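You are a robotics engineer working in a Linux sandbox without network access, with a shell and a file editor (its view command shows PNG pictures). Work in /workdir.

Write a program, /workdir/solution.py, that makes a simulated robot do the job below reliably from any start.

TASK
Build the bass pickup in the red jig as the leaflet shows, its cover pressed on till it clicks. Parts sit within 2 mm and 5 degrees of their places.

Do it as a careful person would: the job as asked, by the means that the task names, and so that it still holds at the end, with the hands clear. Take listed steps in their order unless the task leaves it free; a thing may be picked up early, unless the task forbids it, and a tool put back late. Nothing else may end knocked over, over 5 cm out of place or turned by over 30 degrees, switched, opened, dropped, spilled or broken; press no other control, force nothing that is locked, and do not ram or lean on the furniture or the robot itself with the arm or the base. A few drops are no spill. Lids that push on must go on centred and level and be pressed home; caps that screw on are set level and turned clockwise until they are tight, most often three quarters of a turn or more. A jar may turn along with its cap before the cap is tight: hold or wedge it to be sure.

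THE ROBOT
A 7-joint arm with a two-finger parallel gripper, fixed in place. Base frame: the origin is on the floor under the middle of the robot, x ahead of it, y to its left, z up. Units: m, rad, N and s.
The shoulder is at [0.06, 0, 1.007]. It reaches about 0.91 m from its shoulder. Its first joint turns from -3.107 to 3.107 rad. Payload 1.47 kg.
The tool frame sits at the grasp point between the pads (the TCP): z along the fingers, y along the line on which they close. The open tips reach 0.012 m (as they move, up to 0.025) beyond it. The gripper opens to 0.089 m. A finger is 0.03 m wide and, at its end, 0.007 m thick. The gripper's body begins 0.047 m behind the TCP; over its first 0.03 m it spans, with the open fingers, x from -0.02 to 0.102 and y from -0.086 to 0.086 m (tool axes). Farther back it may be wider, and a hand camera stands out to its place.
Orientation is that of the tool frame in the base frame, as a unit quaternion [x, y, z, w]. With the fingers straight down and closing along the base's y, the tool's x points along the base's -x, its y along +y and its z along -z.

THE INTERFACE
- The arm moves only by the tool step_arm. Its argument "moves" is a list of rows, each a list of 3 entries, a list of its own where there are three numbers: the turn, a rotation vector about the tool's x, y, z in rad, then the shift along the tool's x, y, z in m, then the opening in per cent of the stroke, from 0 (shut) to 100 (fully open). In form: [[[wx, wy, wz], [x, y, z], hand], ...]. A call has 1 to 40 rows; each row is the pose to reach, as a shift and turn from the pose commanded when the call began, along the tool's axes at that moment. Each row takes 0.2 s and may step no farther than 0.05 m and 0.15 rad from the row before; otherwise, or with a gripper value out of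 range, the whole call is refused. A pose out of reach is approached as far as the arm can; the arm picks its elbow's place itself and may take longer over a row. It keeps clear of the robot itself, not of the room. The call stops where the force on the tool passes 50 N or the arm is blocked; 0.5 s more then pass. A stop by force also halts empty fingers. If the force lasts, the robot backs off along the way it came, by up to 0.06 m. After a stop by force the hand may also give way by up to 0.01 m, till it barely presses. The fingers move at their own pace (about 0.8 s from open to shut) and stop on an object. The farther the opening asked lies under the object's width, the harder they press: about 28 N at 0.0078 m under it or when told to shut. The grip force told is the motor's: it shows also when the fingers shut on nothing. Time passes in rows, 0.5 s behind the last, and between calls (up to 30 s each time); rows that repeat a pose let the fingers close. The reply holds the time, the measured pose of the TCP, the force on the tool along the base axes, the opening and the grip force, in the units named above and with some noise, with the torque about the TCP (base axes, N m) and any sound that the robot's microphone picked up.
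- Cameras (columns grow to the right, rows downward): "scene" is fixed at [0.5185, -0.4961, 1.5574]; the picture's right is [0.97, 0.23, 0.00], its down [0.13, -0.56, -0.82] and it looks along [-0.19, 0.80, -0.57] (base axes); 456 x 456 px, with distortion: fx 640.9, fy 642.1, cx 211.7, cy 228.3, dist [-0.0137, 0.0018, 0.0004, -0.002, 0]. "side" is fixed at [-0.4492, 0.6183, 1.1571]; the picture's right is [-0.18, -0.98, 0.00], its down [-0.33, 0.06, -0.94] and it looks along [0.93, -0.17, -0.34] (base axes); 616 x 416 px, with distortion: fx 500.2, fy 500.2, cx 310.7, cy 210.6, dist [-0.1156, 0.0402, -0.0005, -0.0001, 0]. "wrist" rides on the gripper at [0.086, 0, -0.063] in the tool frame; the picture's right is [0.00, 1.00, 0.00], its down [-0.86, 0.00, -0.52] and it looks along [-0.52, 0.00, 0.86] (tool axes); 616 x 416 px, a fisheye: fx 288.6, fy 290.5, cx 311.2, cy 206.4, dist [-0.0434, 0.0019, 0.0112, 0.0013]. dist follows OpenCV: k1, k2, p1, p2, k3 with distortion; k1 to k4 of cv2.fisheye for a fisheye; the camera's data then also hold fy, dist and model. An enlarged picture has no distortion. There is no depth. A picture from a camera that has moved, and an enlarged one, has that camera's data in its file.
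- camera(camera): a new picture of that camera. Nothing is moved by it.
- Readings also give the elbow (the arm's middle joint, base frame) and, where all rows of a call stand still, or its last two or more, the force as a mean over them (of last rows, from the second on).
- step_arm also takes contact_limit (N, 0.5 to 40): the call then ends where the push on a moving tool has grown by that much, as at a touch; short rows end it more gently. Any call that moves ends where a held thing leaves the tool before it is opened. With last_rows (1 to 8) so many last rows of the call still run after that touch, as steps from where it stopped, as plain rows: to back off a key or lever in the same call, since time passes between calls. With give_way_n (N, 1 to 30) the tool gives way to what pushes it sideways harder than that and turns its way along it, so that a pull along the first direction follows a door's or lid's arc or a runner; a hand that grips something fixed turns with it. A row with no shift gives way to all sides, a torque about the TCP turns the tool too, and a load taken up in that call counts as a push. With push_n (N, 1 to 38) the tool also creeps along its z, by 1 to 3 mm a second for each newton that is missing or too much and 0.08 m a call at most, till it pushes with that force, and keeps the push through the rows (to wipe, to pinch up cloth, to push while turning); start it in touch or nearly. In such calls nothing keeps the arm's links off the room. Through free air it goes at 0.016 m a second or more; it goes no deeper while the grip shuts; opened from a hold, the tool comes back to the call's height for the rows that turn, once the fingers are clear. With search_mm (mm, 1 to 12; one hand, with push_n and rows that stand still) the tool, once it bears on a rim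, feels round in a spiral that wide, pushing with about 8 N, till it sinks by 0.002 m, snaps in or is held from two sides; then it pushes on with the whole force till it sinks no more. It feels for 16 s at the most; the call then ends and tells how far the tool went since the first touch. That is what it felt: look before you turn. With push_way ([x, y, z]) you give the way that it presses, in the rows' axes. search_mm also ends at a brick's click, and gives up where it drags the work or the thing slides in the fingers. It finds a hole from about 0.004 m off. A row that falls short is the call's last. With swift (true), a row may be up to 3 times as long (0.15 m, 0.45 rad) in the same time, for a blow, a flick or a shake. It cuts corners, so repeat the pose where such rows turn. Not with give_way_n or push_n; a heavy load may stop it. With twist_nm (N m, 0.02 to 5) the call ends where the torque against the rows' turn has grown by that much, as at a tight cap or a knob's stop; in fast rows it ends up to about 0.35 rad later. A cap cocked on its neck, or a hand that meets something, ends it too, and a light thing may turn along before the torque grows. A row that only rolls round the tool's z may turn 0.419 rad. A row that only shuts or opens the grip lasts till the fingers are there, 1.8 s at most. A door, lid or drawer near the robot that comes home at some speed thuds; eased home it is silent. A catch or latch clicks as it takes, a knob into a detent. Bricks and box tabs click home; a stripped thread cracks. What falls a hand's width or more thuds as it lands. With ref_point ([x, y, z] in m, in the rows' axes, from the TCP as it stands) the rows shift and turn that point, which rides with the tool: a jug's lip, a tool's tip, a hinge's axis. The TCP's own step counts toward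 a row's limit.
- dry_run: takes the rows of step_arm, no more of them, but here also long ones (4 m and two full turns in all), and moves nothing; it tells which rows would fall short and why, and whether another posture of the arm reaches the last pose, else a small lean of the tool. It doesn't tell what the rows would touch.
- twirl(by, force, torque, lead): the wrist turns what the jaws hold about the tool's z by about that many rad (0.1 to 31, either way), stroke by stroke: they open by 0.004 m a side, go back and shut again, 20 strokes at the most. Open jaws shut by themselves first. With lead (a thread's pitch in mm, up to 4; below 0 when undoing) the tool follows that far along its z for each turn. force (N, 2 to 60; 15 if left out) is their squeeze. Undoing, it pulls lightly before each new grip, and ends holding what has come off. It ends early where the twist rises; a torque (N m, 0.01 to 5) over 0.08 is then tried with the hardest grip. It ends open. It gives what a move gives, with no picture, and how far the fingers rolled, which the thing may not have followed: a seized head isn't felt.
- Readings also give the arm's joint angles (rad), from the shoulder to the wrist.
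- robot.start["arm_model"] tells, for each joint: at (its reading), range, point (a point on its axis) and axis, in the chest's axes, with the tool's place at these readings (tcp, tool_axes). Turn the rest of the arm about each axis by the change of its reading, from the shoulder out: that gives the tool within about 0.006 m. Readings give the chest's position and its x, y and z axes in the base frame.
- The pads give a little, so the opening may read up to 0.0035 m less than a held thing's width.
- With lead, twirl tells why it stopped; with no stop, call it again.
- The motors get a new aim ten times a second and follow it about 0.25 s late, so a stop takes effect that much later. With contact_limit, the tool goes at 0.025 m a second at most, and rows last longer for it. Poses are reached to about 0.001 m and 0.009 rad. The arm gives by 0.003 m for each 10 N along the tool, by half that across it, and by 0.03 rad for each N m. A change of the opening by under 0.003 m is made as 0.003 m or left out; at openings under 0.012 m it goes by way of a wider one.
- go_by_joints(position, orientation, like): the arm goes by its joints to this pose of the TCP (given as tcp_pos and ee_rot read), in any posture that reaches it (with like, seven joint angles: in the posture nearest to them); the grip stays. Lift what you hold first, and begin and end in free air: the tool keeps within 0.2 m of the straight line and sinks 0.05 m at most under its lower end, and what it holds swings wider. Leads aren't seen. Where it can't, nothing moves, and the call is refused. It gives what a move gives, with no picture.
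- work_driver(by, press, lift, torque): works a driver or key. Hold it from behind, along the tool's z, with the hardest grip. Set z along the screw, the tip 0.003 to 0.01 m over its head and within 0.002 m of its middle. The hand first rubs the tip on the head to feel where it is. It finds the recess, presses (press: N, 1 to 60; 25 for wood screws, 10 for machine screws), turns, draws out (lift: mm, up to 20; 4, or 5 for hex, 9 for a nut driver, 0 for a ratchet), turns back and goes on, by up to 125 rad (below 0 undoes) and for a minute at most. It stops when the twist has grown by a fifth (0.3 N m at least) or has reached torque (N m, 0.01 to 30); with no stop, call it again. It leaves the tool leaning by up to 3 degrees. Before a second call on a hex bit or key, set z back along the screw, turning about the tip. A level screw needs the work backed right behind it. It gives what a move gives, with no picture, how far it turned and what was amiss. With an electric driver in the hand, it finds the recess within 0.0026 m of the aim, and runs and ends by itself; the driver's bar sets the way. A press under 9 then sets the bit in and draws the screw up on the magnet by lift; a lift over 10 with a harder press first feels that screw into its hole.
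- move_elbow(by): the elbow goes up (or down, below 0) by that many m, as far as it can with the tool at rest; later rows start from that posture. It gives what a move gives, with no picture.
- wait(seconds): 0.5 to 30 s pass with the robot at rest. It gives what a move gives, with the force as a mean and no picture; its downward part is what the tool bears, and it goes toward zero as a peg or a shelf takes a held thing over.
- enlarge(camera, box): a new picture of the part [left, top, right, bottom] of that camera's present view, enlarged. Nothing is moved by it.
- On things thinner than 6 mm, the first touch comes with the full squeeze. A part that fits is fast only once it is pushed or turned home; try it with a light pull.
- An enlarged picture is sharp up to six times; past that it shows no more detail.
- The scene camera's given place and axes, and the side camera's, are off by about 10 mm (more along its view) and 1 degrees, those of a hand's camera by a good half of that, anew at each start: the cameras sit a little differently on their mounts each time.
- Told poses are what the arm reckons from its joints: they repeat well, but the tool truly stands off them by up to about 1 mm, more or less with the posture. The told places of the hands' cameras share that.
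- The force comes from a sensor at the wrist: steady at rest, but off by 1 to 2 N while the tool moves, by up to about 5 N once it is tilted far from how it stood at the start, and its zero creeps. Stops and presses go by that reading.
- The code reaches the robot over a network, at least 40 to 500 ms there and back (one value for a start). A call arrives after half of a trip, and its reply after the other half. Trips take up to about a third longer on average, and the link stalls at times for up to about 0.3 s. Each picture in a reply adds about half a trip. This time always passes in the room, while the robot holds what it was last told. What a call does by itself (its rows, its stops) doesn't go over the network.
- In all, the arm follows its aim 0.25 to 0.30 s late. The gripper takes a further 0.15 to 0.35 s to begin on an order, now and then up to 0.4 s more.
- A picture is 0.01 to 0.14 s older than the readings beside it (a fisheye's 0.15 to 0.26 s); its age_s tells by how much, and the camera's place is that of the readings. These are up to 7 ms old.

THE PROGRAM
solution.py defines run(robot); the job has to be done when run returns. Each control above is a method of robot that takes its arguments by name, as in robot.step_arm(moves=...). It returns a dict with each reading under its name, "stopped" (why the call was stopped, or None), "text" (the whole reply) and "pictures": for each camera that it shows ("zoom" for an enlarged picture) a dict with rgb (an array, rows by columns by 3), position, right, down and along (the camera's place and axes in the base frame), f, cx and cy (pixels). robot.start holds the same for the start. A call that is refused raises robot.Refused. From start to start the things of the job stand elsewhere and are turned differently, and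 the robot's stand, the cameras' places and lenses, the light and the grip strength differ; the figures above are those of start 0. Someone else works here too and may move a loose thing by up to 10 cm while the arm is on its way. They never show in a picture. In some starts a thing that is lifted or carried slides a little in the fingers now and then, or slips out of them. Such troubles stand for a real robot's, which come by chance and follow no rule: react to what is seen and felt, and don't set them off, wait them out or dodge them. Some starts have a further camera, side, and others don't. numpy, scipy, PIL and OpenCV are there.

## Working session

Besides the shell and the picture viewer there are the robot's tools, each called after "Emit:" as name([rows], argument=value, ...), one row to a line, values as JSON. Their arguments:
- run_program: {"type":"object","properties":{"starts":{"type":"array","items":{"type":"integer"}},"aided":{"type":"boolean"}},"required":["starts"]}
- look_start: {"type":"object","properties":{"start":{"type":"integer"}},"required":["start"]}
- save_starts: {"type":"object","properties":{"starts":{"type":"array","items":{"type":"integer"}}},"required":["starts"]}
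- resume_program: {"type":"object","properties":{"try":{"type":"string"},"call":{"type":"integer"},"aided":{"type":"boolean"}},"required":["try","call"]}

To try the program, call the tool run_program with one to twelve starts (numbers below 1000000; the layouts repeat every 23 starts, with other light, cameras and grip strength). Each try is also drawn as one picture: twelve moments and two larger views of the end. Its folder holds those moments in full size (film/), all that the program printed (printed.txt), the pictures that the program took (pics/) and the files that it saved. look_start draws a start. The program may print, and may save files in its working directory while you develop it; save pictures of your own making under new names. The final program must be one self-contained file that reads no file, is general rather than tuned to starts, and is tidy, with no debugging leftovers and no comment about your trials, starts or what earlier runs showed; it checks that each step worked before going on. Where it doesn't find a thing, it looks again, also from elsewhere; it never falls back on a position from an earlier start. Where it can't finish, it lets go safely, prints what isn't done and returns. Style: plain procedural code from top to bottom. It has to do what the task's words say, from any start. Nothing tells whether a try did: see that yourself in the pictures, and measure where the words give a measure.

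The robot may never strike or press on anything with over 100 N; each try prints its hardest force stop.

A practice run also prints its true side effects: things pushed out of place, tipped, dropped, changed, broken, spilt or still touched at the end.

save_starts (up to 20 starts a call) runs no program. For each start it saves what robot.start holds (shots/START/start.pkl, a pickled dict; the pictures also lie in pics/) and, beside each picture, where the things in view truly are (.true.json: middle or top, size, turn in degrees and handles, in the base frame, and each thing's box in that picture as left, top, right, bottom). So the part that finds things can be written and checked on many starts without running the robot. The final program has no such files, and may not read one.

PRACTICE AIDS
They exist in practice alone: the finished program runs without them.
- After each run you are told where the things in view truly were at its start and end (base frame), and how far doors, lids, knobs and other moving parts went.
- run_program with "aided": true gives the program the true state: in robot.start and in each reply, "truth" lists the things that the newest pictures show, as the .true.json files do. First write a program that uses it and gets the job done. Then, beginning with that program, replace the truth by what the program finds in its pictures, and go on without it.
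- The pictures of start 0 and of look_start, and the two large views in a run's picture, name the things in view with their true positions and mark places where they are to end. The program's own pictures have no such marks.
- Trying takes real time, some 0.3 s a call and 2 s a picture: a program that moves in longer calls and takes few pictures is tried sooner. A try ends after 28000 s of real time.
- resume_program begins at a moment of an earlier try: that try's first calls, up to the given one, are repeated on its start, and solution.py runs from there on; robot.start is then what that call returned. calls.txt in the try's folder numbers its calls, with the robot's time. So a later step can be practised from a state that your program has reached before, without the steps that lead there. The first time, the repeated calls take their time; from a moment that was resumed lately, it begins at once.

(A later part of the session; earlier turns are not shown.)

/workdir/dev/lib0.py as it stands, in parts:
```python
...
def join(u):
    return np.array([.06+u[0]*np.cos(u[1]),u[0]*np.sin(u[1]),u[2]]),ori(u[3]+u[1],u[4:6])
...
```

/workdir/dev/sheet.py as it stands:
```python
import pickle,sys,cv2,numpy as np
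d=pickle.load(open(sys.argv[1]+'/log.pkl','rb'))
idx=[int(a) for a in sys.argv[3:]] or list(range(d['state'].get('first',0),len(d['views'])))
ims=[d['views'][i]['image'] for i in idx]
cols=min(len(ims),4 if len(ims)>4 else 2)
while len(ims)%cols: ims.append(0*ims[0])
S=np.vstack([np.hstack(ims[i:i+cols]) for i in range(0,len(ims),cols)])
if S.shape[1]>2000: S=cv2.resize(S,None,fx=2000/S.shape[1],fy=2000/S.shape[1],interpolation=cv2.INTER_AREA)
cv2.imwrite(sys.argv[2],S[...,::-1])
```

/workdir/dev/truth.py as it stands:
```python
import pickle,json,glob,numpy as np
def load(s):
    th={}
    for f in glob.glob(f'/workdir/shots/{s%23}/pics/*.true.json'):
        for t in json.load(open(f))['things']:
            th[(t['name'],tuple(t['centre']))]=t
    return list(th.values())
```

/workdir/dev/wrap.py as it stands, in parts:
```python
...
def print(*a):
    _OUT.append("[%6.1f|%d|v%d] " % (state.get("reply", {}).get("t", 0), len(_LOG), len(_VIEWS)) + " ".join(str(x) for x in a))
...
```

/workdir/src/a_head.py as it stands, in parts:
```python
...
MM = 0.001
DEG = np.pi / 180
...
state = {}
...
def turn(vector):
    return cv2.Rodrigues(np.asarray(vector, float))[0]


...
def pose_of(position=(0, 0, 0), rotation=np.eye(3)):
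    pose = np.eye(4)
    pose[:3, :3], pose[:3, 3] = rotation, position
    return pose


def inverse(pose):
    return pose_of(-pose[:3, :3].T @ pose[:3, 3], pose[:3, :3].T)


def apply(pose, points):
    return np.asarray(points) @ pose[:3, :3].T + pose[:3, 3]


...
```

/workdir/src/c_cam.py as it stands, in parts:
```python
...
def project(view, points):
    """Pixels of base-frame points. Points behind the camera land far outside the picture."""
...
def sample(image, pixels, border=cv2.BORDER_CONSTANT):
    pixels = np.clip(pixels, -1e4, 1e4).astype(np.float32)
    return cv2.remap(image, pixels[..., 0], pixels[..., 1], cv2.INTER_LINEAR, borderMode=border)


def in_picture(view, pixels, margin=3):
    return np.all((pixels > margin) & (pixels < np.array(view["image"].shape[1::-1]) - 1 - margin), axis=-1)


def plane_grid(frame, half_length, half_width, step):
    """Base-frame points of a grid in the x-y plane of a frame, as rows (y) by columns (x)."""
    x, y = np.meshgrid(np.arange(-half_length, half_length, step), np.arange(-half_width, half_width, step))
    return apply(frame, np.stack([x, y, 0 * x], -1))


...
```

Emit:
run_program(starts=[60,61,62,63,64,65,66,67,68])

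```text
start 60: the program ran to its end; ended at 58 s after 39 calls; force stops 0; side effects: none; picture: runs/012_start60/film.png
truly, at the start (base frame, m): brass baseplate middle [0.461, 0.498, 0.762], turned -35.0 degrees; bar magnet middle [0.572, 0.46, 0.758], turned -90.0 degrees; wooden spacer middle [0.541, 0.46, 0.758], turned -90.0 degrees; wound coil middle [0.587, 0.105, 0.754], turned -90.0 degrees; wooden spacer middle [0.603, 0.46, 0.758], turned -90.0 degrees; wound coil middle [0.645, 0.105, 0.754], turned -90.0 degrees; steel pole piece middle [0.481, 0.198, 0.759], turned 69.0 degrees; steel pole piece middle [0.562, 0.184, 0.759], turned -154.0 degrees; steel pole piece middle [0.466, -0.062, 0.751], turned -174.0 degrees; steel pole piece middle [0.555, 0.046, 0.759], turned 125.0 degrees; steel pole piece middle [0.662, 0.244, 0.759], turned -74.0 degrees; steel pole piece middle [0.441, 0.171, 0.751], turned -120.0 degrees; steel pole piece middle [0.568, -0.02, 0.751], turned -155.0 degrees; steel pole piece middle [0.669, 0.018, 0.751], turned 101.0 degrees; white pickup cover middle [0.656, 0.443, 0.759], turned 84.0 degrees; red pickup jig middle [0.565, 0.28, 0.755], turned -90.0 degrees
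truly, at the end (base frame, m): brass baseplate middle [0.461, 0.498, 0.762], turned -35.0 degrees; bar magnet middle [0.572, 0.46, 0.758], turned -90.0 degrees; wooden spacer middle [0.541, 0.46, 0.758], turned -90.0 degrees; wound coil middle [0.587, 0.105, 0.754], turned -90.0 degrees; wooden spacer middle [0.603, 0.46, 0.758], turned -90.0 degrees; wound coil middle [0.645, 0.105, 0.754], turned -90.0 degrees; steel pole piece middle [0.481, 0.198, 0.759], turned 69.0 degrees; steel pole piece middle [0.562, 0.184, 0.759], turned -154.0 degrees; steel pole piece middle [0.466, -0.062, 0.751], turned -174.0 degrees; steel pole piece middle [0.555, 0.046, 0.759], turned 125.0 degrees; steel pole piece middle [0.662, 0.244, 0.759], turned -74.0 degrees; steel pole piece middle [0.441, 0.171, 0.751], turned -120.0 degrees; steel pole piece middle [0.568, -0.02, 0.751], turned -155.0 degrees; steel pole piece middle [0.669, 0.018, 0.751], turned 101.0 degrees; white pickup cover middle [0.656, 0.443, 0.759], turned 84.0 degrees; pickup kit board middle [0.565, 0.28, 0.747], turned -90.0 degrees
[  57.8|38|v14] 0.28 0.04 -70 True [ 2.26  -0.463 -1.932  1.913 -0.75   1.161  1.862] 57.8

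start 61: the program ran to its end; ended at 51 s after 39 calls; force stops 0; side effects: none; picture: runs/012_start61/film.png
truly, at the start (base frame, m): brass baseplate middle [0.071, 0.557, 0.761], turned 102.0 degrees; bar magnet middle [0.15, 0.659, 0.758], turned -45.0 degrees; wooden spacer middle [0.128, 0.637, 0.758], turned -45.0 degrees; wound coil middle [0.472, 0.345, 0.751], turned -115.0 degrees; wooden spacer middle [0.304, 0.642, 0.751], turned 126.0 degrees; wound coil middle [0.284, 0.27, 0.746], turned 85.0 degrees; steel pole piece middle [0.408, 0.551, 0.759], turned 132.0 degrees; steel pole piece middle [0.26, 0.41, 0.759], turned 114.0 degrees; steel pole piece middle [0.505, 0.463, 0.751], turned 79.0 degrees; steel pole piece middle [0.408, 0.366, 0.759], turned -119.0 degrees; steel pole piece middle [0.368, 0.474, 0.759], turned 166.0 degrees; steel pole piece middle [0.375, 0.397, 0.759], turned -174.0 degrees; steel pole piece middle [0.452, 0.248, 0.751], turned 91.0 degrees; steel pole piece middle [0.543, 0.426, 0.751], turned 34.0 degrees; white pickup cover middle [0.206, 0.716, 0.759], turned -45.0 degrees; red pickup jig middle [0.272, 0.527, 0.755], turned -45.0 degrees
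truly, at the end (base frame, m): brass baseplate middle [0.071, 0.557, 0.761], turned 102.0 degrees; bar magnet middle [0.15, 0.659, 0.758], turned -45.0 degrees; wooden spacer middle [0.128, 0.637, 0.758], turned -45.0 degrees; wound coil middle [0.472, 0.345, 0.751], turned -115.0 degrees; wooden spacer middle [0.304, 0.642, 0.751], turned 126.0 degrees; wound coil middle [0.284, 0.27, 0.746], turned 85.0 degrees; steel pole piece middle [0.408, 0.551, 0.759], turned 132.0 degrees; steel pole piece middle [0.26, 0.41, 0.759], turned 114.0 degrees; steel pole piece middle [0.505, 0.463, 0.751], turned 79.0 degrees; steel pole piece middle [0.408, 0.366, 0.759], turned -119.0 degrees; steel pole piece middle [0.368, 0.474, 0.759], turned 166.0 degrees; steel pole piece middle [0.375, 0.397, 0.759], turned -174.0 degrees; steel pole piece middle [0.452, 0.248, 0.751], turned 91.0 degrees; steel pole piece middle [0.543, 0.426, 0.751], turned 34.0 degrees; white pickup cover middle [0.206, 0.716, 0.759], turned -45.0 degrees; red pickup jig middle [0.272, 0.527, 0.755], turned -45.0 degrees
[  50.9|38|v14] 0.28 0.04 -70 True [ 2.998 -0.539 -1.941  1.805 -0.799  1.236  1.854] 50.9

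start 62: the program ran to its end; ended at 61 s after 37 calls; force stops 0; side effects: none; picture: runs/012_start62/film.png
truly, at the start (base frame, m): brass baseplate middle [-0.016, 0.683, 0.763], turned 108.0 degrees; bar magnet middle [0.079, 0.73, 0.758], turned -45.0 degrees; wooden spacer middle [0.057, 0.708, 0.758], turned -45.0 degrees; wound coil middle [0.341, 0.489, 0.754], turned -45.0 degrees; wooden spacer middle [0.101, 0.752, 0.758], turned -45.0 degrees; wound coil middle [0.439, 0.459, 0.752], turned 31.0 degrees; steel pole piece middle [0.317, 0.553, 0.759], turned -40.0 degrees; steel pole piece middle [0.276, 0.535, 0.759], turned 49.0 degrees; steel pole piece middle [0.312, 0.446, 0.759], turned -129.0 degrees; steel pole piece middle [0.428, 0.532, 0.759], turned -160.0 degrees; steel pole piece middle [0.371, 0.542, 0.759], turned -158.0 degrees; steel pole piece middle [0.344, 0.614, 0.759], turned 67.0 degrees; steel pole piece middle [0.41, 0.502, 0.759], turned -59.0 degrees; steel pole piece middle [0.371, 0.411, 0.759], turned -17.0 degrees; white pickup cover middle [0.136, 0.786, 0.759], turned -45.0 degrees; red pickup jig middle [0.202, 0.598, 0.755], turned -45.0 degrees
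truly, at the end (base frame, m): brass baseplate middle [-0.016, 0.683, 0.763], turned 108.0 degrees; bar magnet middle [0.079, 0.73, 0.758], turned -45.0 degrees; wooden spacer middle [0.057, 0.708, 0.758], turned -45.0 degrees; wound coil middle [0.341, 0.489, 0.754], turned -45.0 degrees; wooden spacer middle [0.101, 0.752, 0.758], turned -45.0 degrees; wound coil middle [0.439, 0.459, 0.752], turned 31.0 degrees; steel pole piece middle [0.317, 0.553, 0.759], turned -40.0 degrees; steel pole piece middle [0.276, 0.535, 0.759], turned 49.0 degrees; steel pole piece middle [0.312, 0.446, 0.759], turned -129.0 degrees; steel pole piece middle [0.428, 0.532, 0.759], turned -160.0 degrees; steel pole piece middle [0.371, 0.542, 0.759], turned -158.0 degrees; steel pole piece middle [0.344, 0.614, 0.759], turned 67.0 degrees; steel pole piece middle [0.41, 0.502, 0.759], turned -59.0 degrees; steel pole piece middle [0.371, 0.411, 0.759], turned -17.0 degrees; white pickup cover middle [0.136, 0.786, 0.759], turned -45.0 degrees; red pickup jig middle [0.202, 0.598, 0.755], turned -45.0 degrees
[  60.6|36|v13] 0.28 0.04 -70 True [ 1.88   0.408 -0.979  1.843  0.12   0.998  1.246] 60.6

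start 63: the program ran to its end; ended at 48 s after 39 calls; force stops 0; side effects: none; picture: runs/012_start63/film.png
truly, at the start (base frame, m): brass baseplate middle [0.469, 0.503, 0.761], turned -83.0 degrees; bar magnet middle [0.572, 0.46, 0.758], turned -90.0 degrees; wooden spacer middle [0.541, 0.46, 0.758], turned -90.0 degrees; wound coil middle [0.614, 0.028, 0.754], turned -153.0 degrees; wooden spacer middle [0.603, 0.46, 0.758], turned -90.0 degrees; wound coil middle [0.388, -0.053, 0.746], turned -27.0 degrees; steel pole piece middle [0.533, 0.176, 0.759], turned -172.0 degrees; steel pole piece middle [0.485, 0.187, 0.759], turned -19.0 degrees; steel pole piece middle [0.544, 0.063, 0.759], turned 65.0 degrees; steel pole piece middle [0.405, 0.054, 0.751], turned 17.0 degrees; steel pole piece middle [0.484, 0.215, 0.759], turned 55.0 degrees; steel pole piece middle [0.62, 0.139, 0.759], turned 61.0 degrees; steel pole piece middle [0.41, 0.014, 0.751], turned -128.0 degrees; steel pole piece middle [0.679, 0.082, 0.759], turned 172.0 degrees; white pickup cover middle [0.652, 0.46, 0.759], turned -90.0 degrees; red pickup jig middle [0.565, 0.28, 0.755], turned -90.0 degrees
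truly, at the end (base frame, m): brass baseplate middle [0.469, 0.503, 0.761], turned -83.0 degrees; bar magnet middle [0.572, 0.46, 0.758], turned -90.0 degrees; wooden spacer middle [0.541, 0.46, 0.758], turned -90.0 degrees; wound coil middle [0.614, 0.028, 0.754], turned -153.0 degrees; wooden spacer middle [0.603, 0.46, 0.758], turned -90.0 degrees; wound coil middle [0.388, -0.053, 0.746], turned -27.0 degrees; steel pole piece middle [0.534, 0.176, 0.759], turned -172.0 degrees; steel pole piece middle [0.485, 0.187, 0.759], turned -19.0 degrees; steel pole piece middle [0.544, 0.063, 0.759], turned 65.0 degrees; steel pole piece middle [0.405, 0.054, 0.751], turned 17.0 degrees; steel pole piece middle [0.484, 0.215, 0.759], turned 54.0 degrees; steel pole piece middle [0.62, 0.139, 0.759], turned 61.0 degrees; steel pole piece middle [0.41, 0.014, 0.751], turned -128.0 degrees; steel pole piece middle [0.679, 0.082, 0.759], turned 172.0 degrees; white pickup cover middle [0.652, 0.46, 0.759], turned -90.0 degrees; red pickup jig middle [0.565, 0.28, 0.755], turned -90.0 degrees
[  47.6|38|v14] 0.28 0.04 -70 True [ 1.038  0.347 -0.974  1.902  0.058  0.979  1.292] 47.6

start 64: the program ran to its end; ended at 54 s after 39 calls; force stops 0; side effects: none; picture: runs/012_start64/film.png
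truly, at the start (base frame, m): brass baseplate middle [0.04, 0.619, 0.763], turned 103.0 degrees; bar magnet middle [0.27, 0.677, 0.751], turned -43.0 degrees; wooden spacer middle [0.093, 0.672, 0.758], turned -45.0 degrees; wound coil middle [0.455, 0.309, 0.746], turned -102.0 degrees; wooden spacer middle [0.136, 0.716, 0.758], turned -45.0 degrees; wound coil middle [0.502, 0.449, 0.75], turned 64.0 degrees; steel pole piece middle [0.33, 0.503, 0.759], turned 128.0 degrees; steel pole piece middle [0.207, 0.411, 0.745], turned -45.0 degrees; steel pole piece middle [0.409, 0.412, 0.759], turned -144.0 degrees; steel pole piece middle [0.4, 0.34, 0.751], turned 177.0 degrees; steel pole piece middle [0.116, 0.7, 0.759], turned -44.0 degrees; steel pole piece middle [0.344, 0.462, 0.759], turned -66.0 degrees; steel pole piece middle [0.322, 0.194, 0.751], turned 118.0 degrees; steel pole piece middle [0.463, 0.522, 0.745], turned -45.0 degrees; white pickup cover middle [0.171, 0.751, 0.759], turned -45.0 degrees; red pickup jig middle [0.237, 0.562, 0.755], turned -45.0 degrees
truly, at the end (base frame, m): brass baseplate middle [0.04, 0.619, 0.763], turned 103.0 degrees; bar magnet middle [0.27, 0.677, 0.751], turned -43.0 degrees; wooden spacer middle [0.093, 0.672, 0.758], turned -45.0 degrees; wound coil middle [0.455, 0.309, 0.746], turned -102.0 degrees; wooden spacer middle [0.136, 0.716, 0.758], turned -45.0 degrees; wound coil middle [0.502, 0.449, 0.75], turned 64.0 degrees; steel pole piece middle [0.33, 0.503, 0.759], turned 128.0 degrees; steel pole piece middle [0.207, 0.411, 0.745], turned -45.0 degrees; steel pole piece middle [0.409, 0.412, 0.759], turned -144.0 degrees; steel pole piece middle [0.4, 0.34, 0.751], turned 177.0 degrees;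 steel pole piece middle [0.116, 0.7, 0.759], turned -44.0 degrees; steel pole piece middle [0.344, 0.462, 0.759], turned -66.0 degrees; steel pole piece middle [0.322, 0.194, 0.751], turned 118.0 degrees; steel pole piece middle [0.463, 0.522, 0.745], turned -45.0 degrees; white pickup cover middle [0.171, 0.751, 0.759], turned -45.0 degrees; red pickup jig middle [0.237, 0.562, 0.755], turned -45.0 degrees
[  53.2|38|v14] 0.28 0.04 -70 True [ 1.754  0.401 -0.939  1.833  0.101  1.005  1.258] 53.2

start 65: the program ran to its end; ended at 58 s after 39 calls; force stops 0; side effects: none; picture: runs/012_start65/film.png
truly, at the start (base frame, m): brass baseplate middle [0.396, 0.401, 0.759], turned 83.0 degrees; bar magnet middle [0.522, 0.36, 0.758], turned -90.0 degrees; wooden spacer middle [0.491, 0.36, 0.758], turned -90.0 degrees; wound coil middle [0.523, -0.011, 0.754], turned 66.0 degrees; wooden spacer middle [0.463, 0.433, 0.751], turned -105.0 degrees; wound coil middle [0.388, -0.104, 0.746], turned 179.0 degrees; steel pole piece middle [0.448, 0.095, 0.759], turned 110.0 degrees; steel pole piece middle [0.418, 0.093, 0.759], turned -43.0 degrees; steel pole piece middle [0.31, -0.078, 0.751], turned -31.0 degrees; steel pole piece middle [0.578, -0.025, 0.759], turned 52.0 degrees; steel pole piece middle [0.586, 0.113, 0.759], turned -90.0 degrees; steel pole piece middle [0.625, 0.109, 0.759], turned -115.0 degrees; steel pole piece middle [0.617, -0.046, 0.759], turned 117.0 degrees; steel pole piece middle [0.572, -0.062, 0.759], turned 161.0 degrees; white pickup cover middle [0.603, 0.438, 0.758], turned 99.0 degrees; red pickup jig middle [0.515, 0.18, 0.755], turned -90.0 degrees
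truly, at the end (base frame, m): brass baseplate middle [0.396, 0.401, 0.759], turned 83.0 degrees; bar magnet middle [0.522, 0.36, 0.758], turned -90.0 degrees; wooden spacer middle [0.491, 0.36, 0.758], turned -90.0 degrees; wound coil middle [0.523, -0.011, 0.754], turned 66.0 degrees; wooden spacer middle [0.463, 0.433, 0.751], turned -105.0 degrees; wound coil middle [0.388, -0.104, 0.746], turned 179.0 degrees; steel pole piece middle [0.448, 0.095, 0.759], turned 110.0 degrees; steel pole piece middle [0.418, 0.093, 0.759], turned -43.0 degrees; steel pole piece middle [0.31, -0.078, 0.751], turned -31.0 degrees; steel pole piece middle [0.578, -0.025, 0.759], turned 52.0 degrees; steel pole piece middle [0.586, 0.113, 0.759], turned -90.0 degrees; steel pole piece middle [0.625, 0.109, 0.759], turned -115.0 degrees; steel pole piece middle [0.617, -0.046, 0.759], turned 117.0 degrees; steel pole piece middle [0.572, -0.062, 0.759], turned 161.0 degrees; white pickup cover middle [0.603, 0.438, 0.758], turned 99.0 degrees; red pickup jig middle [0.515, 0.18, 0.755], turned -90.0 degrees
[  57.4|38|v14] 0.28 0.04 -70 True [ 0.442  0.084 -0.478  2.072 -0.243  0.965  1.522] 57.4

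start 66: the program ran to its end; ended at 63 s after 39 calls; force stops 0; side effects: none; picture: runs/012_start66/film.png
truly, at the start (base frame, m): brass baseplate middle [0.062, 0.573, 0.762], turned -133.0 degrees; bar magnet middle [0.15, 0.659, 0.758], turned -45.0 degrees; wooden spacer middle [0.042, 0.648, 0.751], turned -140.0 degrees; wound coil middle [0.412, 0.419, 0.754], turned -45.0 degrees; wooden spacer middle [0.13, 0.764, 0.743], turned -125.0 degrees; wound coil middle [0.478, 0.419, 0.754], turned -31.0 degrees; steel pole piece middle [0.262, 0.354, 0.745], turned 136.0 degrees; steel pole piece middle [0.398, 0.508, 0.759], turned 132.0 degrees; steel pole piece middle [0.479, 0.249, 0.751], turned -172.0 degrees; steel pole piece middle [0.293, 0.288, 0.751], turned -43.0 degrees; steel pole piece middle [0.336, 0.431, 0.759], turned 106.0 degrees; steel pole piece middle [0.37, 0.534, 0.759], turned 91.0 degrees; steel pole piece middle [0.417, 0.288, 0.751], turned -8.0 degrees; steel pole piece middle [0.492, 0.299, 0.751], turned 82.0 degrees; white pickup cover middle [0.206, 0.716, 0.759], turned -45.0 degrees; red pickup jig middle [0.272, 0.527, 0.755], turned -45.0 degrees
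truly, at the end (base frame, m): brass baseplate middle [0.062, 0.573, 0.762], turned -133.0 degrees; bar magnet middle [0.15, 0.659, 0.758], turned -45.0 degrees; wooden spacer middle [0.042, 0.648, 0.751], turned -140.0 degrees; wound coil middle [0.412, 0.419, 0.754], turned -45.0 degrees; wooden spacer middle [0.13, 0.764, 0.743], turned -125.0 degrees; wound coil middle [0.478, 0.419, 0.754], turned -31.0 degrees; steel pole piece middle [0.262, 0.354, 0.745], turned 136.0 degrees; steel pole piece middle [0.398, 0.508, 0.759], turned 132.0 degrees; steel pole piece middle [0.479, 0.249, 0.751], turned -172.0 degrees; steel pole piece middle [0.293, 0.288, 0.751], turned -43.0 degrees; steel pole piece middle [0.336, 0.431, 0.759], turned 106.0 degrees; steel pole piece middle [0.37, 0.534, 0.759], turned 91.0 degrees; steel pole piece middle [0.417, 0.288, 0.751], turned -8.0 degrees; steel pole piece middle [0.492, 0.299, 0.751], turned 82.0 degrees; white pickup cover middle [0.206, 0.716, 0.759], turned -45.0 degrees; red pickup jig middle [0.272, 0.527, 0.755], turned -45.0 degrees
[  62.7|38|v14] 0.28 0.04 -70 True [ 1.635  0.393 -0.895  1.836  0.079  0.993  1.288] 62.7

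start 67: the program ran to its end; ended at 61 s after 39 calls; force stops 0; side effects: none; picture: runs/012_start67/film.png
truly, at the start (base frame, m): brass baseplate middle [0.111, 0.58, 0.76], turned -158.0 degrees; bar magnet middle [0.221, 0.659, 0.758], turned -45.0 degrees; wooden spacer middle [0.152, 0.701, 0.75], turned 73.0 degrees; wound coil middle [0.5, 0.395, 0.754], turned -160.0 degrees; wooden spacer middle [0.243, 0.681, 0.758], turned -45.0 degrees; wound coil middle [0.634, 0.313, 0.746], turned -8.0 degrees; steel pole piece middle [0.439, 0.531, 0.759], turned 57.0 degrees; steel pole piece middle [0.491, 0.473, 0.759], turned -123.0 degrees; steel pole piece middle [0.543, 0.34, 0.751], turned -20.0 degrees; steel pole piece middle [0.41, 0.253, 0.751], turned 14.0 degrees; steel pole piece middle [0.383, 0.66, 0.751], turned 57.0 degrees; steel pole piece middle [0.429, 0.429, 0.759], turned -50.0 degrees; steel pole piece middle [0.59, 0.377, 0.751], turned -1.0 degrees; steel pole piece middle [0.374, 0.281, 0.751], turned 170.0 degrees; white pickup cover middle [0.277, 0.716, 0.759], turned -45.0 degrees; red pickup jig middle [0.343, 0.527, 0.755], turned -45.0 degrees
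truly, at the end (base frame, m): brass baseplate middle [0.111, 0.58, 0.76], turned -158.0 degrees; bar magnet middle [0.221, 0.659, 0.758], turned -45.0 degrees; wooden spacer middle [0.152, 0.701, 0.75], turned 73.0 degrees; wound coil middle [0.5, 0.395, 0.754], turned -160.0 degrees; wooden spacer middle [0.243, 0.681, 0.758], turned -45.0 degrees; wound coil middle [0.634, 0.313, 0.746], turned -8.0 degrees; steel pole piece middle [0.439, 0.531, 0.759], turned 57.0 degrees; steel pole piece middle [0.491, 0.473, 0.759], turned -123.0 degrees; steel pole piece middle [0.543, 0.34, 0.751], turned -20.0 degrees; steel pole piece middle [0.41, 0.253, 0.751], turned 14.0 degrees; steel pole piece middle [0.383, 0.66, 0.751], turned 57.0 degrees; steel pole piece middle [0.429, 0.429, 0.759], turned -50.0 degrees; steel pole piece middle [0.59, 0.377, 0.751], turned -1.0 degrees; steel pole piece middle [0.374, 0.281, 0.751], turned 170.0 degrees; white pickup cover middle [0.277, 0.716, 0.759], turned -45.0 degrees; red pickup jig middle [0.343, 0.527, 0.755], turned -45.0 degrees
[  60.5|38|v14] 0.28 0.04 -70 True [ 1.401  0.634 -0.855  1.527  0.257  1.108  1.171] 60.5

start 68: the program ran to its end; ended at 64 s after 39 calls; force stops 0; side effects: none; picture: runs/012_start68/film.png
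truly, at the start (base frame, m): brass baseplate middle [0.238, 0.438, 0.756], turned -48.0 degrees; bar magnet middle [0.362, 0.447, 0.758], turned -45.0 degrees; wooden spacer middle [0.278, 0.348, 0.75], turned 38.0 degrees; wound coil middle [0.688, 0.027, 0.746], turned 70.0 degrees; wooden spacer middle [0.579, 0.364, 0.751], turned 166.0 degrees; wound coil middle [0.665, 0.247, 0.754], turned -45.0 degrees; steel pole piece middle [0.519, 0.431, 0.759], turned -91.0 degrees; steel pole piece middle [0.614, 0.218, 0.759], turned 87.0 degrees; steel pole piece middle [0.744, 0.134, 0.751], turned 48.0 degrees; steel pole piece middle [0.602, 0.185, 0.759], turned -179.0 degrees; steel pole piece middle [0.56, 0.228, 0.759], turned -157.0 degrees; steel pole piece middle [0.524, 0.221, 0.759], turned -140.0 degrees; steel pole piece middle [0.65, 0.158, 0.759], turned -45.0 degrees; steel pole piece middle [0.538, 0.018, 0.751], turned 151.0 degrees; white pickup cover middle [0.371, 0.539, 0.759], turned 140.0 degrees
truly, at the end (base frame, m): brass baseplate middle [0.238, 0.438, 0.756], turned -48.0 degrees; bar magnet middle [0.362, 0.447, 0.758], turned -45.0 degrees; wooden spacer middle [0.278, 0.348, 0.75], turned 38.0 degrees; wound coil middle [0.688, 0.027, 0.746], turned 70.0 degrees; wooden spacer middle [0.579, 0.364, 0.751], turned 166.0 degrees; wound coil middle [0.665, 0.247, 0.754], turned -45.0 degrees; steel pole piece middle [0.519, 0.431, 0.759], turned -91.0 degrees; steel pole piece middle [0.614, 0.218, 0.759], turned 87.0 degrees; steel pole piece middle [0.744, 0.134, 0.751], turned 48.0 degrees; steel pole piece middle [0.602, 0.185, 0.759], turned -179.0 degrees; steel pole piece middle [0.56, 0.228, 0.759], turned -157.0 degrees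; steel pole piece middle [0.524, 0.221, 0.759], turned -140.0 degrees; steel pole piece middle [0.65, 0.158, 0.759], turned -45.0 degrees; steel pole piece middle [0.538, 0.018, 0.751], turned 151.0 degrees; white pickup cover middle [0.371, 0.539, 0.759], turned 140.0 degrees; red pickup jig middle [0.484, 0.315, 0.755], turned -45.0 degrees
[  63.4|38|v14] 0.28 0.04 -70 True [ 0.782  0.691 -0.623  1.323  0.164  1.157  1.234] 63.4
```

```bash
cd /workdir
cat > dev/lib.py <<'E'
import sys,glob,pickle,numpy as np,cv2
sys.path.insert(0,'/workdir/dev')
from truth import load
np.set_printoptions(precision=4,suppress=True,linewidth=200)
src=''.join(open(f).read() for f in sorted(glob.glob('/workdir/src/[a-z]_*.py')))
S={}
exec(compile(src,'sol','exec'),S)
globals().update({k:v for k,v in S.items() if not k.startswith('__')})
def load_run(r):
    d=pickle.load(open(r+'/log.pkl','rb'))
    state.clear(); state.update(d['state']); state['rims']={}
    for v in d['views']:
        v['image']=v['image'].astype(np.float32)
        v['camera']=v['tool']@state['mount']
    return d
def survey(k):
    r=glob.glob(f'/workdir/runs/01[012]_start{46+k}')[0]
    d=load_run(r)
    return d['views'][d['state']['first']:], d['views'][:d['state']['first']]
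E
cat > /tmp/m.py <<'E'
import sys; sys.path.insert(0,'/workdir/dev')
from lib import *
ims=[]
for k in map(int,sys.argv[1:]):
    views,_=survey(k); jig=state['jig']
    g=plane_grid(jig@pose_of((0.04,0.0,-0.02)),0.38,0.25,0.0012)
    best=np.full(g.shape[:2],9.); out=np.zeros(g.shape)
    for v in views:
        px=project(v,g); d=np.linalg.norm((g-v['camera'][:3,3])[...,:2],axis=-1)+9*~(in_picture(v,px)&(px[...,1]<520))
        m=d<best; out[m]=sample(v['image'],px)[m]; best[m]=d[m]
    out=np.ascontiguousarray(out[::-1]).astype(np.uint8); cv2.putText(out,str(k),(5,25),0,0.8,(255,255,0),2)
    ims.append(out)
while len(ims)%3: ims.append(0*ims[0])
cv2.imwrite('/tmp/s.png',np.vstack([np.hstack(ims[i:i+3]) for i in range(0,len(ims),3)])[...,::-1])
E
python3 /tmp/m.py 0 1 4 6 7 9 10 11 12 13 18 20
```

```text
(no output)
```

View /tmp/s.png

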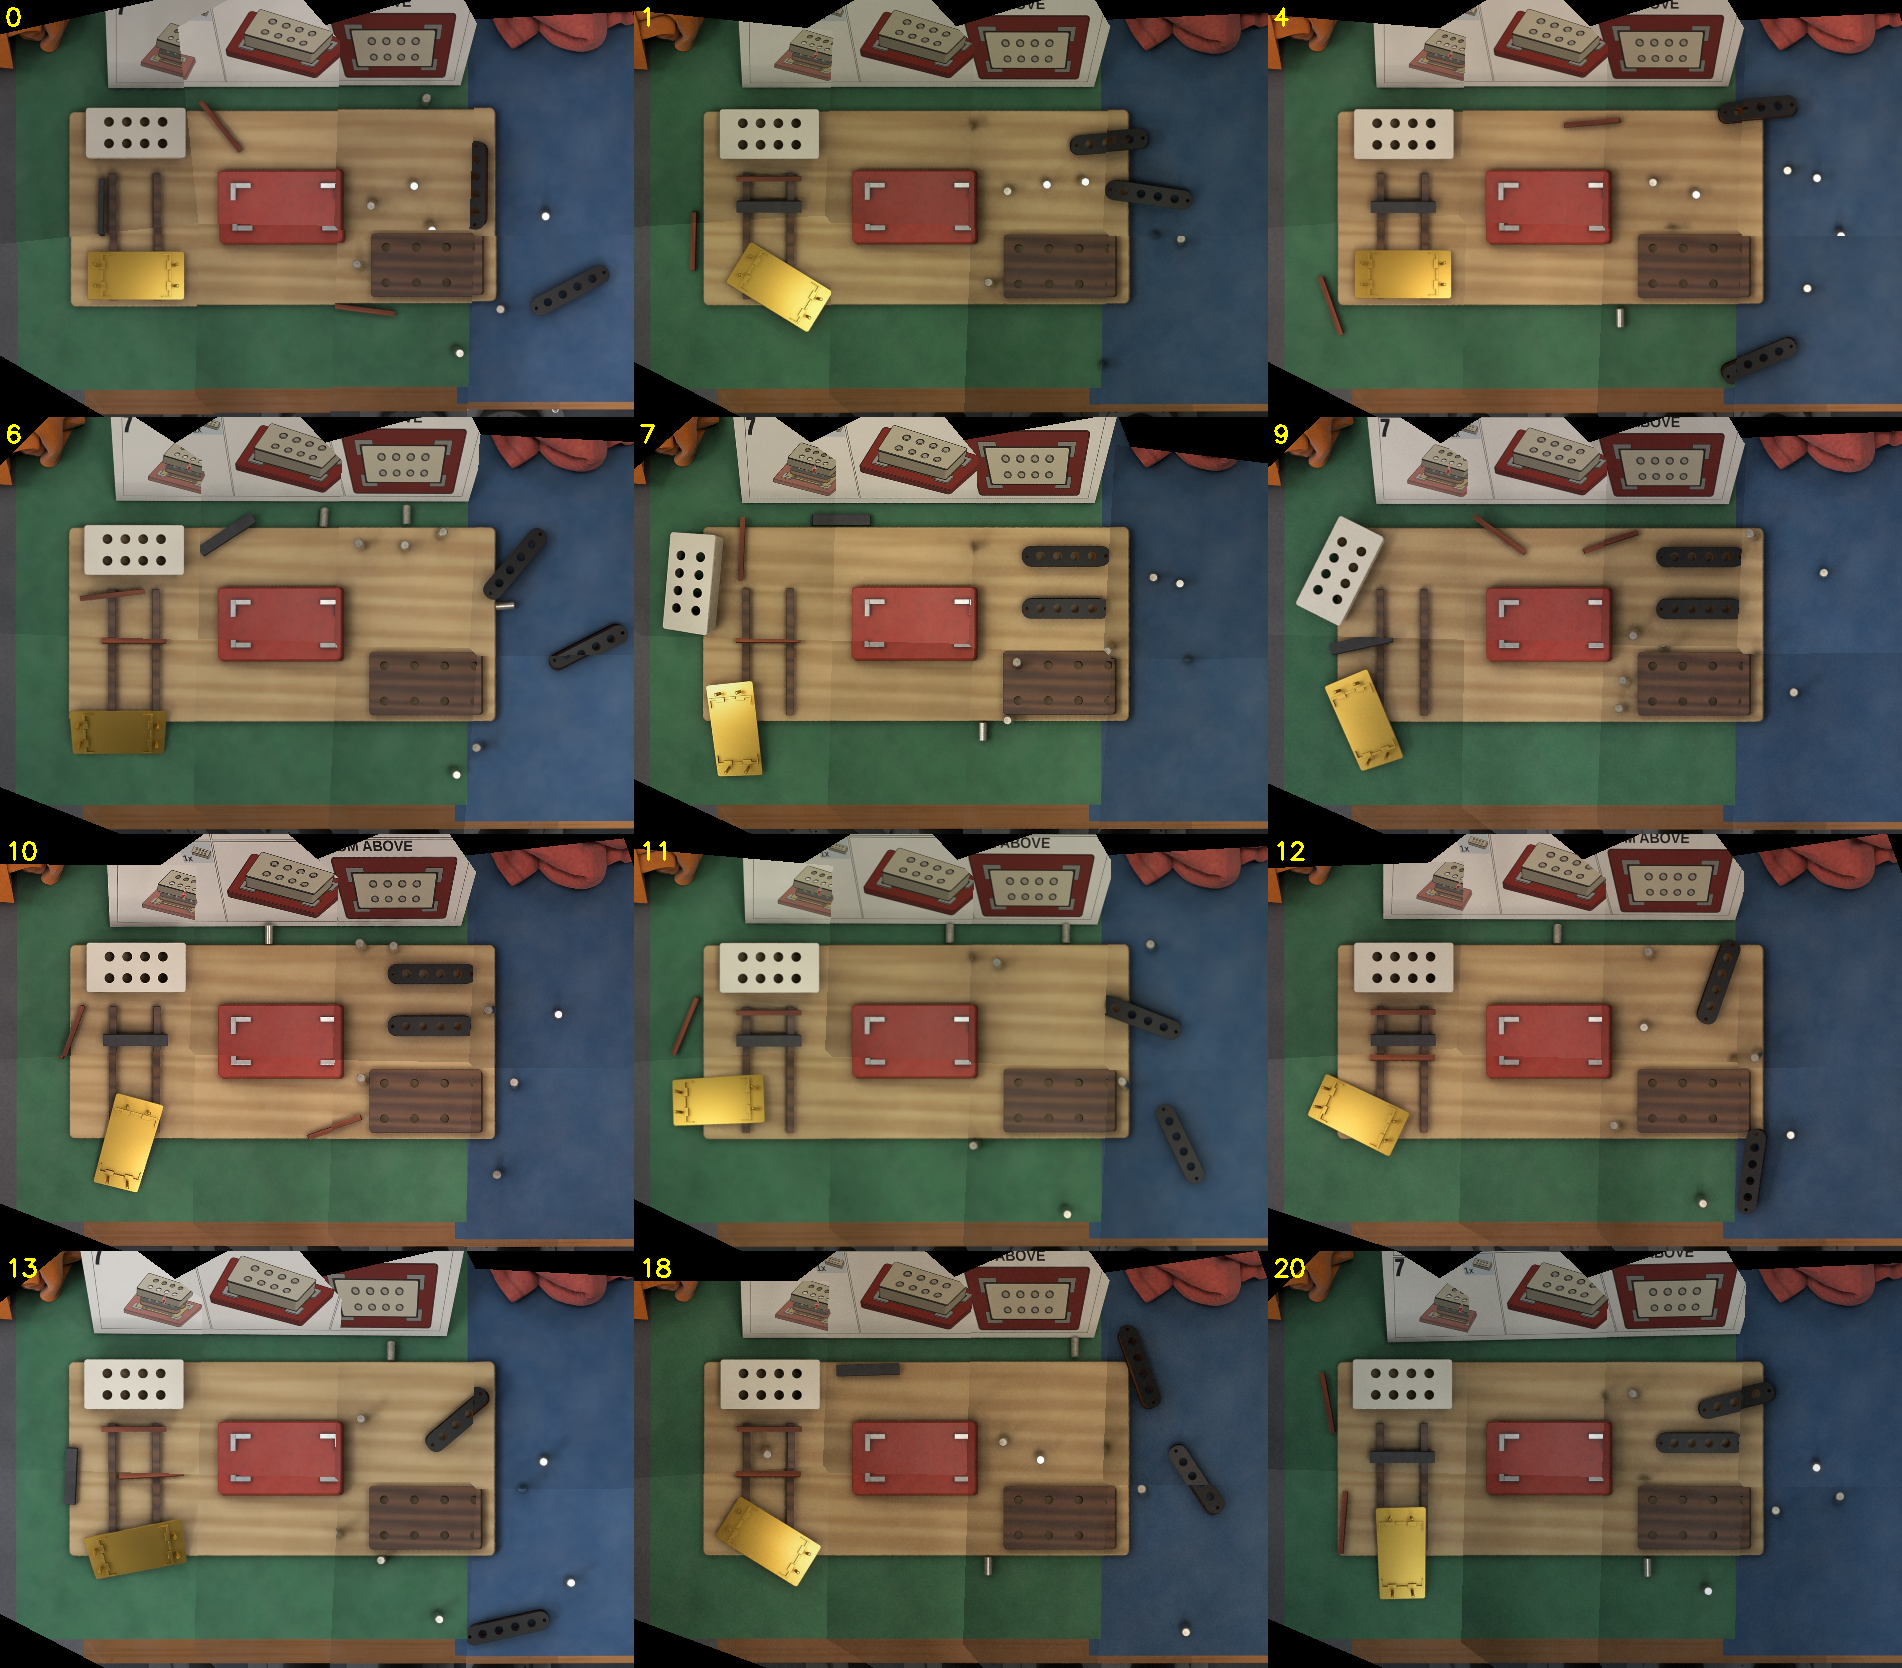

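```bash
cd /workdir
cat > /tmp/g.py <<'E'
import sys; sys.path.insert(0,'/workdir/dev')
from lib import *
# triangulate level straight edges of the kit: per view measure edge position in plane z=0 of jig, regress on eye offset
edges={'board y+':('y',115,(-60,40),-12),'board y-':('y',-115,(-60,40),-12),'board x-':('x',-255,(-40,20),-12),'board x+':('x',255,(20,60),-12),
'railA x-':('x',-206,(-40,-30),-5),'railA x+':('x',-198,(-40,-30),-5),'railB x-':('x',-154,(-40,-30),-5),'railB x+':('x',-146,(-40,-30),-5),
'railB y+':('y',42,(-152,-148),-5),'railB y-':('y',-105,(-152,-148),-5),
'hold x-':('x',107,(-90,-50),-6),'hold x+':('x',240,(-90,-50),-6),'hold y+':('y',-34,(130,220),-6),'hold y-':('y',-106,(130,220),-6)}
res={n:[] for n in edges}
for k in range(23):
    views,_=survey(k); jig=state['jig']
    for v in views:
        eye=apply(inverse(jig),v['camera'][:3,3])/MM
        for n,(ax,c,(a,b),z) in edges.items():
            w=3.5 if n.startswith('rail') and ax=='x' else 7
            t=np.arange(-w,w,0.1); s=np.linspace(a,b,20)
            T,Sx=np.meshgrid(c+t,s)
            P=np.stack([T,Sx,0*T+z] if ax=='x' else [Sx,T,0*T+z],-1)*MM
            px=project(v,apply(jig,P))
            if not in_picture(v,px).all() or px[...,1].max()>520: continue
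            pr=sample(v['image'],px).mean(0); g=np.linalg.norm(gaussian_filter1d(pr,3,axis=0,order=1),axis=1)
            i=0 if ax=='x' else 1
            res[n].append((c+t[g.argmax()],(c-eye[i])/(eye[2]-z)))
for n,r in res.items():
    r=np.array(r); ax,c,_,z=edges[n]
    sgn=1 if n[-1]=='+' else -1
    far=r[r[:,1]*sgn>0.02]; near=r[r[:,1]*sgn<-0.02]
    f=lambda q:(len(q),round(np.median(q[:,0]),2),round(np.median(q[:,1]),2)) if len(q) else None
    print(n,'silhouette',f(far),'side seen',f(near))
E
python3 /tmp/g.py
cat > /tmp/l.py <<'E'
import sys; sys.path.insert(0,'/workdir/dev')
from lib import *
# leaflet: find lean by photo-consistency
for k in (0,6,9,13,20):
    views,_=survey(k); jig=state['jig']; best=[]
    for y0 in np.arange(135,156,2):
      for lean in range(20,50,2):
        fr=jig@pose_of((0.02,y0*MM,-0.02),turn(np.array([(90-lean)*DEG,0,0])))@pose_of((0,0.06,0))
        g=plane_grid(fr,0.18,0.05,0.002); ims=[];ms=[]
        for v in views:
            px=project(v,g); m=in_picture(v,px)&(px[...,1]<520)
            if m.mean()>0.1:
                im=sample(v['image'],px)[...,1]; ims.append(im/im[m].mean()); ms.append(m)
        e=[np.abs(ims[i]-ims[j])[ms[i]&ms[j]] for i in range(len(ims)) for j in range(i)]
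        best.append((np.concatenate(e).mean(),y0,lean))
    print(k,sorted(best)[:3])
E
python3 /tmp/l.py
```

```text
board y+ silhouette (31, np.float64(114.8), np.float64(0.21)) side seen None
board y- silhouette (23, np.float64(-115.0), np.float64(-0.07)) side seen None
board x- silhouette (46, np.float64(-255.0), np.float64(-0.25)) side seen None
board x+ silhouette (23, np.float64(255.2), np.float64(0.41)) side seen (43, np.float64(255.0), np.float64(-0.19))
railA x- silhouette (66, np.float64(-209.0), np.float64(-0.08)) side seen None
railA x+ silhouette None side seen (58, np.float64(-198.25), np.float64(-0.05))
railB x- silhouette (23, np.float64(-151.7), np.float64(-0.5)) side seen (46, np.float64(-151.35), np.float64(0.13))
railB x+ silhouette (46, np.float64(-147.0), np.float64(0.16)) side seen (23, np.float64(-148.5), np.float64(-0.47))
railB y+ silhouette (28, np.float64(42.65), np.float64(0.52)) side seen (44, np.float64(44.2), np.float64(-0.08))
railB y- silhouette (55, np.float64(-107.8), np.float64(-0.04)) side seen (1, np.float64(-107.5), np.float64(0.03))
hold x- silhouette (46, np.float64(104.8), np.float64(-0.14)) side seen (24, np.float64(103.25), np.float64(0.49))
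hold x+ silhouette (46, np.float64(242.15), np.float64(0.36)) side seen (46, np.float64(242.0), np.float64(-0.25))
hold y+ silhouette (24, np.float64(-35.45), np.float64(0.27)) side seen (23, np.float64(-36.2), np.float64(-0.33))
hold y- silhouette (25, np.float64(-111.8), np.float64(-0.61)) side seen (1, np.float64(-107.9), np.float64(0.06))
0 [(np.float32(0.18935703), np.int64(141), 30), (np.float32(0.19258688), np.int64(143), 30), (np.float32(0.19277653), np.int64(141), 32)]
6 [(np.float32(0.1266161), np.int64(139), 34), (np.float32(0.12821802), np.int64(141), 32), (np.float32(0.12974748), np.int64(135), 40)]
9 [(np.float32(0.1314149), np.int64(137), 32), (np.float32(0.13331276), np.int64(135), 34), (np.float32(0.13590612), np.int64(139), 30)]
13 [(np.float32(0.12820207), np.int64(139), 34), (np.float32(0.13139997), np.int64(141), 32), (np.float32(0.131585), np.int64(137), 36)]
20 [(np.float32(0.140574), np.int64(135), 36), (np.float32(0.14257964), np.int64(135), 34), (np.float32(0.14348844), np.int64(137), 34)]
```

```bash
cd /workdir; cat > /tmp/g.py <<'E'
import sys; sys.path.insert(0,'/workdir/dev')
from lib import *
S['SHAPES']['rail']=[(0,0,4,76,0,0,7)]; S['SHAPES']['holder']=[(0,0,68,36,4,0,6)]
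S['HOLES']['holder']=[(x,y,5.3) for x in(-51,-17,17,51) for y in (-20,20)]
# median rectified images over layouts at several heights, one view position
def med(z,cx,cy,hx,hy,step,vi):
    ims=[]
    for k in range(23):
        views,_=cache[k]; jig=jigs[k]
        g=plane_grid(jig@pose_of((cx*MM,cy*MM,z*MM)),hx*MM,hy*MM,step*MM)
        for i in vi: ims.append(sample(views[i]['image'],project(views[i],g)))
    return np.median(ims,0)
cache={};jigs={}
for k in range(23):
    v,_=survey(k); cache[k]=([dict(x,image=x['image'].astype(np.uint8)) for x in v],0); jigs[k]=state['jig']
for vi in ([0],[1],[2],[3]):
    im=med(-5,-180,-30,50,100,0.25,vi); pr=im[int(100/.25)-60:int(100/.25)-20].mean(0); g=gaussian_filter1d(pr[:,0],2,order=1)
    pk=[(round(-230+i*.25,1),round(g[i],1)) for i in range(1,len(g)-1) if abs(g[i])>2.5 and abs(g[i])>=abs(g[i-1]) and abs(g[i])>abs(g[i+1])]
    print(vi,apply(inverse(jigs[1]),cache[1][0][vi[0]]['camera'][:3,3])/MM,pk)
for vi in ([4],[5],[6],[7]):
  for z in (-6,):
    im=med(z,175,-72,80,45,0.25,vi); pr=im[150:210].mean(0); g=gaussian_filter1d(pr[:,0],2,order=1)
    pk=[(round(95+i*.25,1),round(g[i],1)) for i in range(1,len(g)-1) if abs(g[i])>2.5 and abs(g[i])>=abs(g[i-1]) and abs(g[i])>abs(g[i+1])]
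    print(vi,apply(inverse(jigs[1]),cache[1][0][vi[0]]['camera'][:3,3])/MM,pk)
a=np.hstack([med(-6,175,-72,80,45,0.25,[5]),med(-6,175,-72,80,45,0.25,[7])])
b=np.hstack([np.rot90(med(-5,-180,-30,45,80,0.25,[1])),np.rot90(med(-5,-180,-30,45,80,0.25,[3]))])
cv2.imwrite('/tmp/s.png',np.vstack([a,b])[...,::-1])
E
python3 /tmp/g.py
```

```text
[0] [-196.9193   68.0814  259.2322] [(-211.5, np.float64(-2.8)), (-209.2, np.float64(-5.8)), (-196.2, np.float64(2.8)), (-161.8, np.float64(-3.9)), (-160.2, np.float64(-3.8)), (-158.2, np.float64(3.8))]
[1] [-187.1039  -95.311   258.3114] [(-209.2, np.float64(-5.6)), (-200.2, np.float64(2.7)), (-196.2, np.float64(2.6)), (-161.2, np.float64(-4.4)), (-158.0, np.float64(2.8)), (-147.2, np.float64(2.6))]
[2] [-21.7218 -98.0013 258.3798] [(-210.0, np.float64(-9.2)), (-202.0, np.float64(-5.7)), (-197.8, np.float64(7.5)), (-193.5, np.float64(2.6)), (-159.8, np.float64(-5.6)), (-151.8, np.float64(-6.9)), (-148.5, np.float64(6.4)), (-144.8, np.float64(2.7))]
[3] [-19.8713  60.0144 258.4657] [(-210.2, np.float64(-6.2)), (-202.5, np.float64(-6.6)), (-197.8, np.float64(5.2)), (-194.0, np.float64(3.2)), (-160.0, np.float64(-3.9)), (-152.0, np.float64(-7.2)), (-148.8, np.float64(5.1)), (-144.5, np.float64(2.6))]
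[4] [144.4394  53.9782 257.5148] [(104.5, np.float64(-5.6)), (242.2, np.float64(4.4)), (253.0, np.float64(-16.6))]
[5] [ 143.8404 -104.3434  257.3333] [(104.8, np.float64(-6.6)), (242.0, np.float64(4.4)), (252.8, np.float64(-16.5))]
[6] [ 307.3375 -113.8118  258.988 ] [(103.2, np.float64(-6.2)), (240.2, np.float64(-5.5)), (242.5, np.float64(6.0)), (247.8, np.float64(2.6))]
[7] [306.6766  46.6744 258.5517] [(106.5, np.float64(5.2)), (240.0, np.float64(-6.0)), (242.0, np.float64(6.5)), (247.8, np.float64(2.6))][ WARN:0@6.904] global loadsave.cpp:1063 imwrite_ Unsupported depth image for selected encoder is fallbacked to CV_8U.
```

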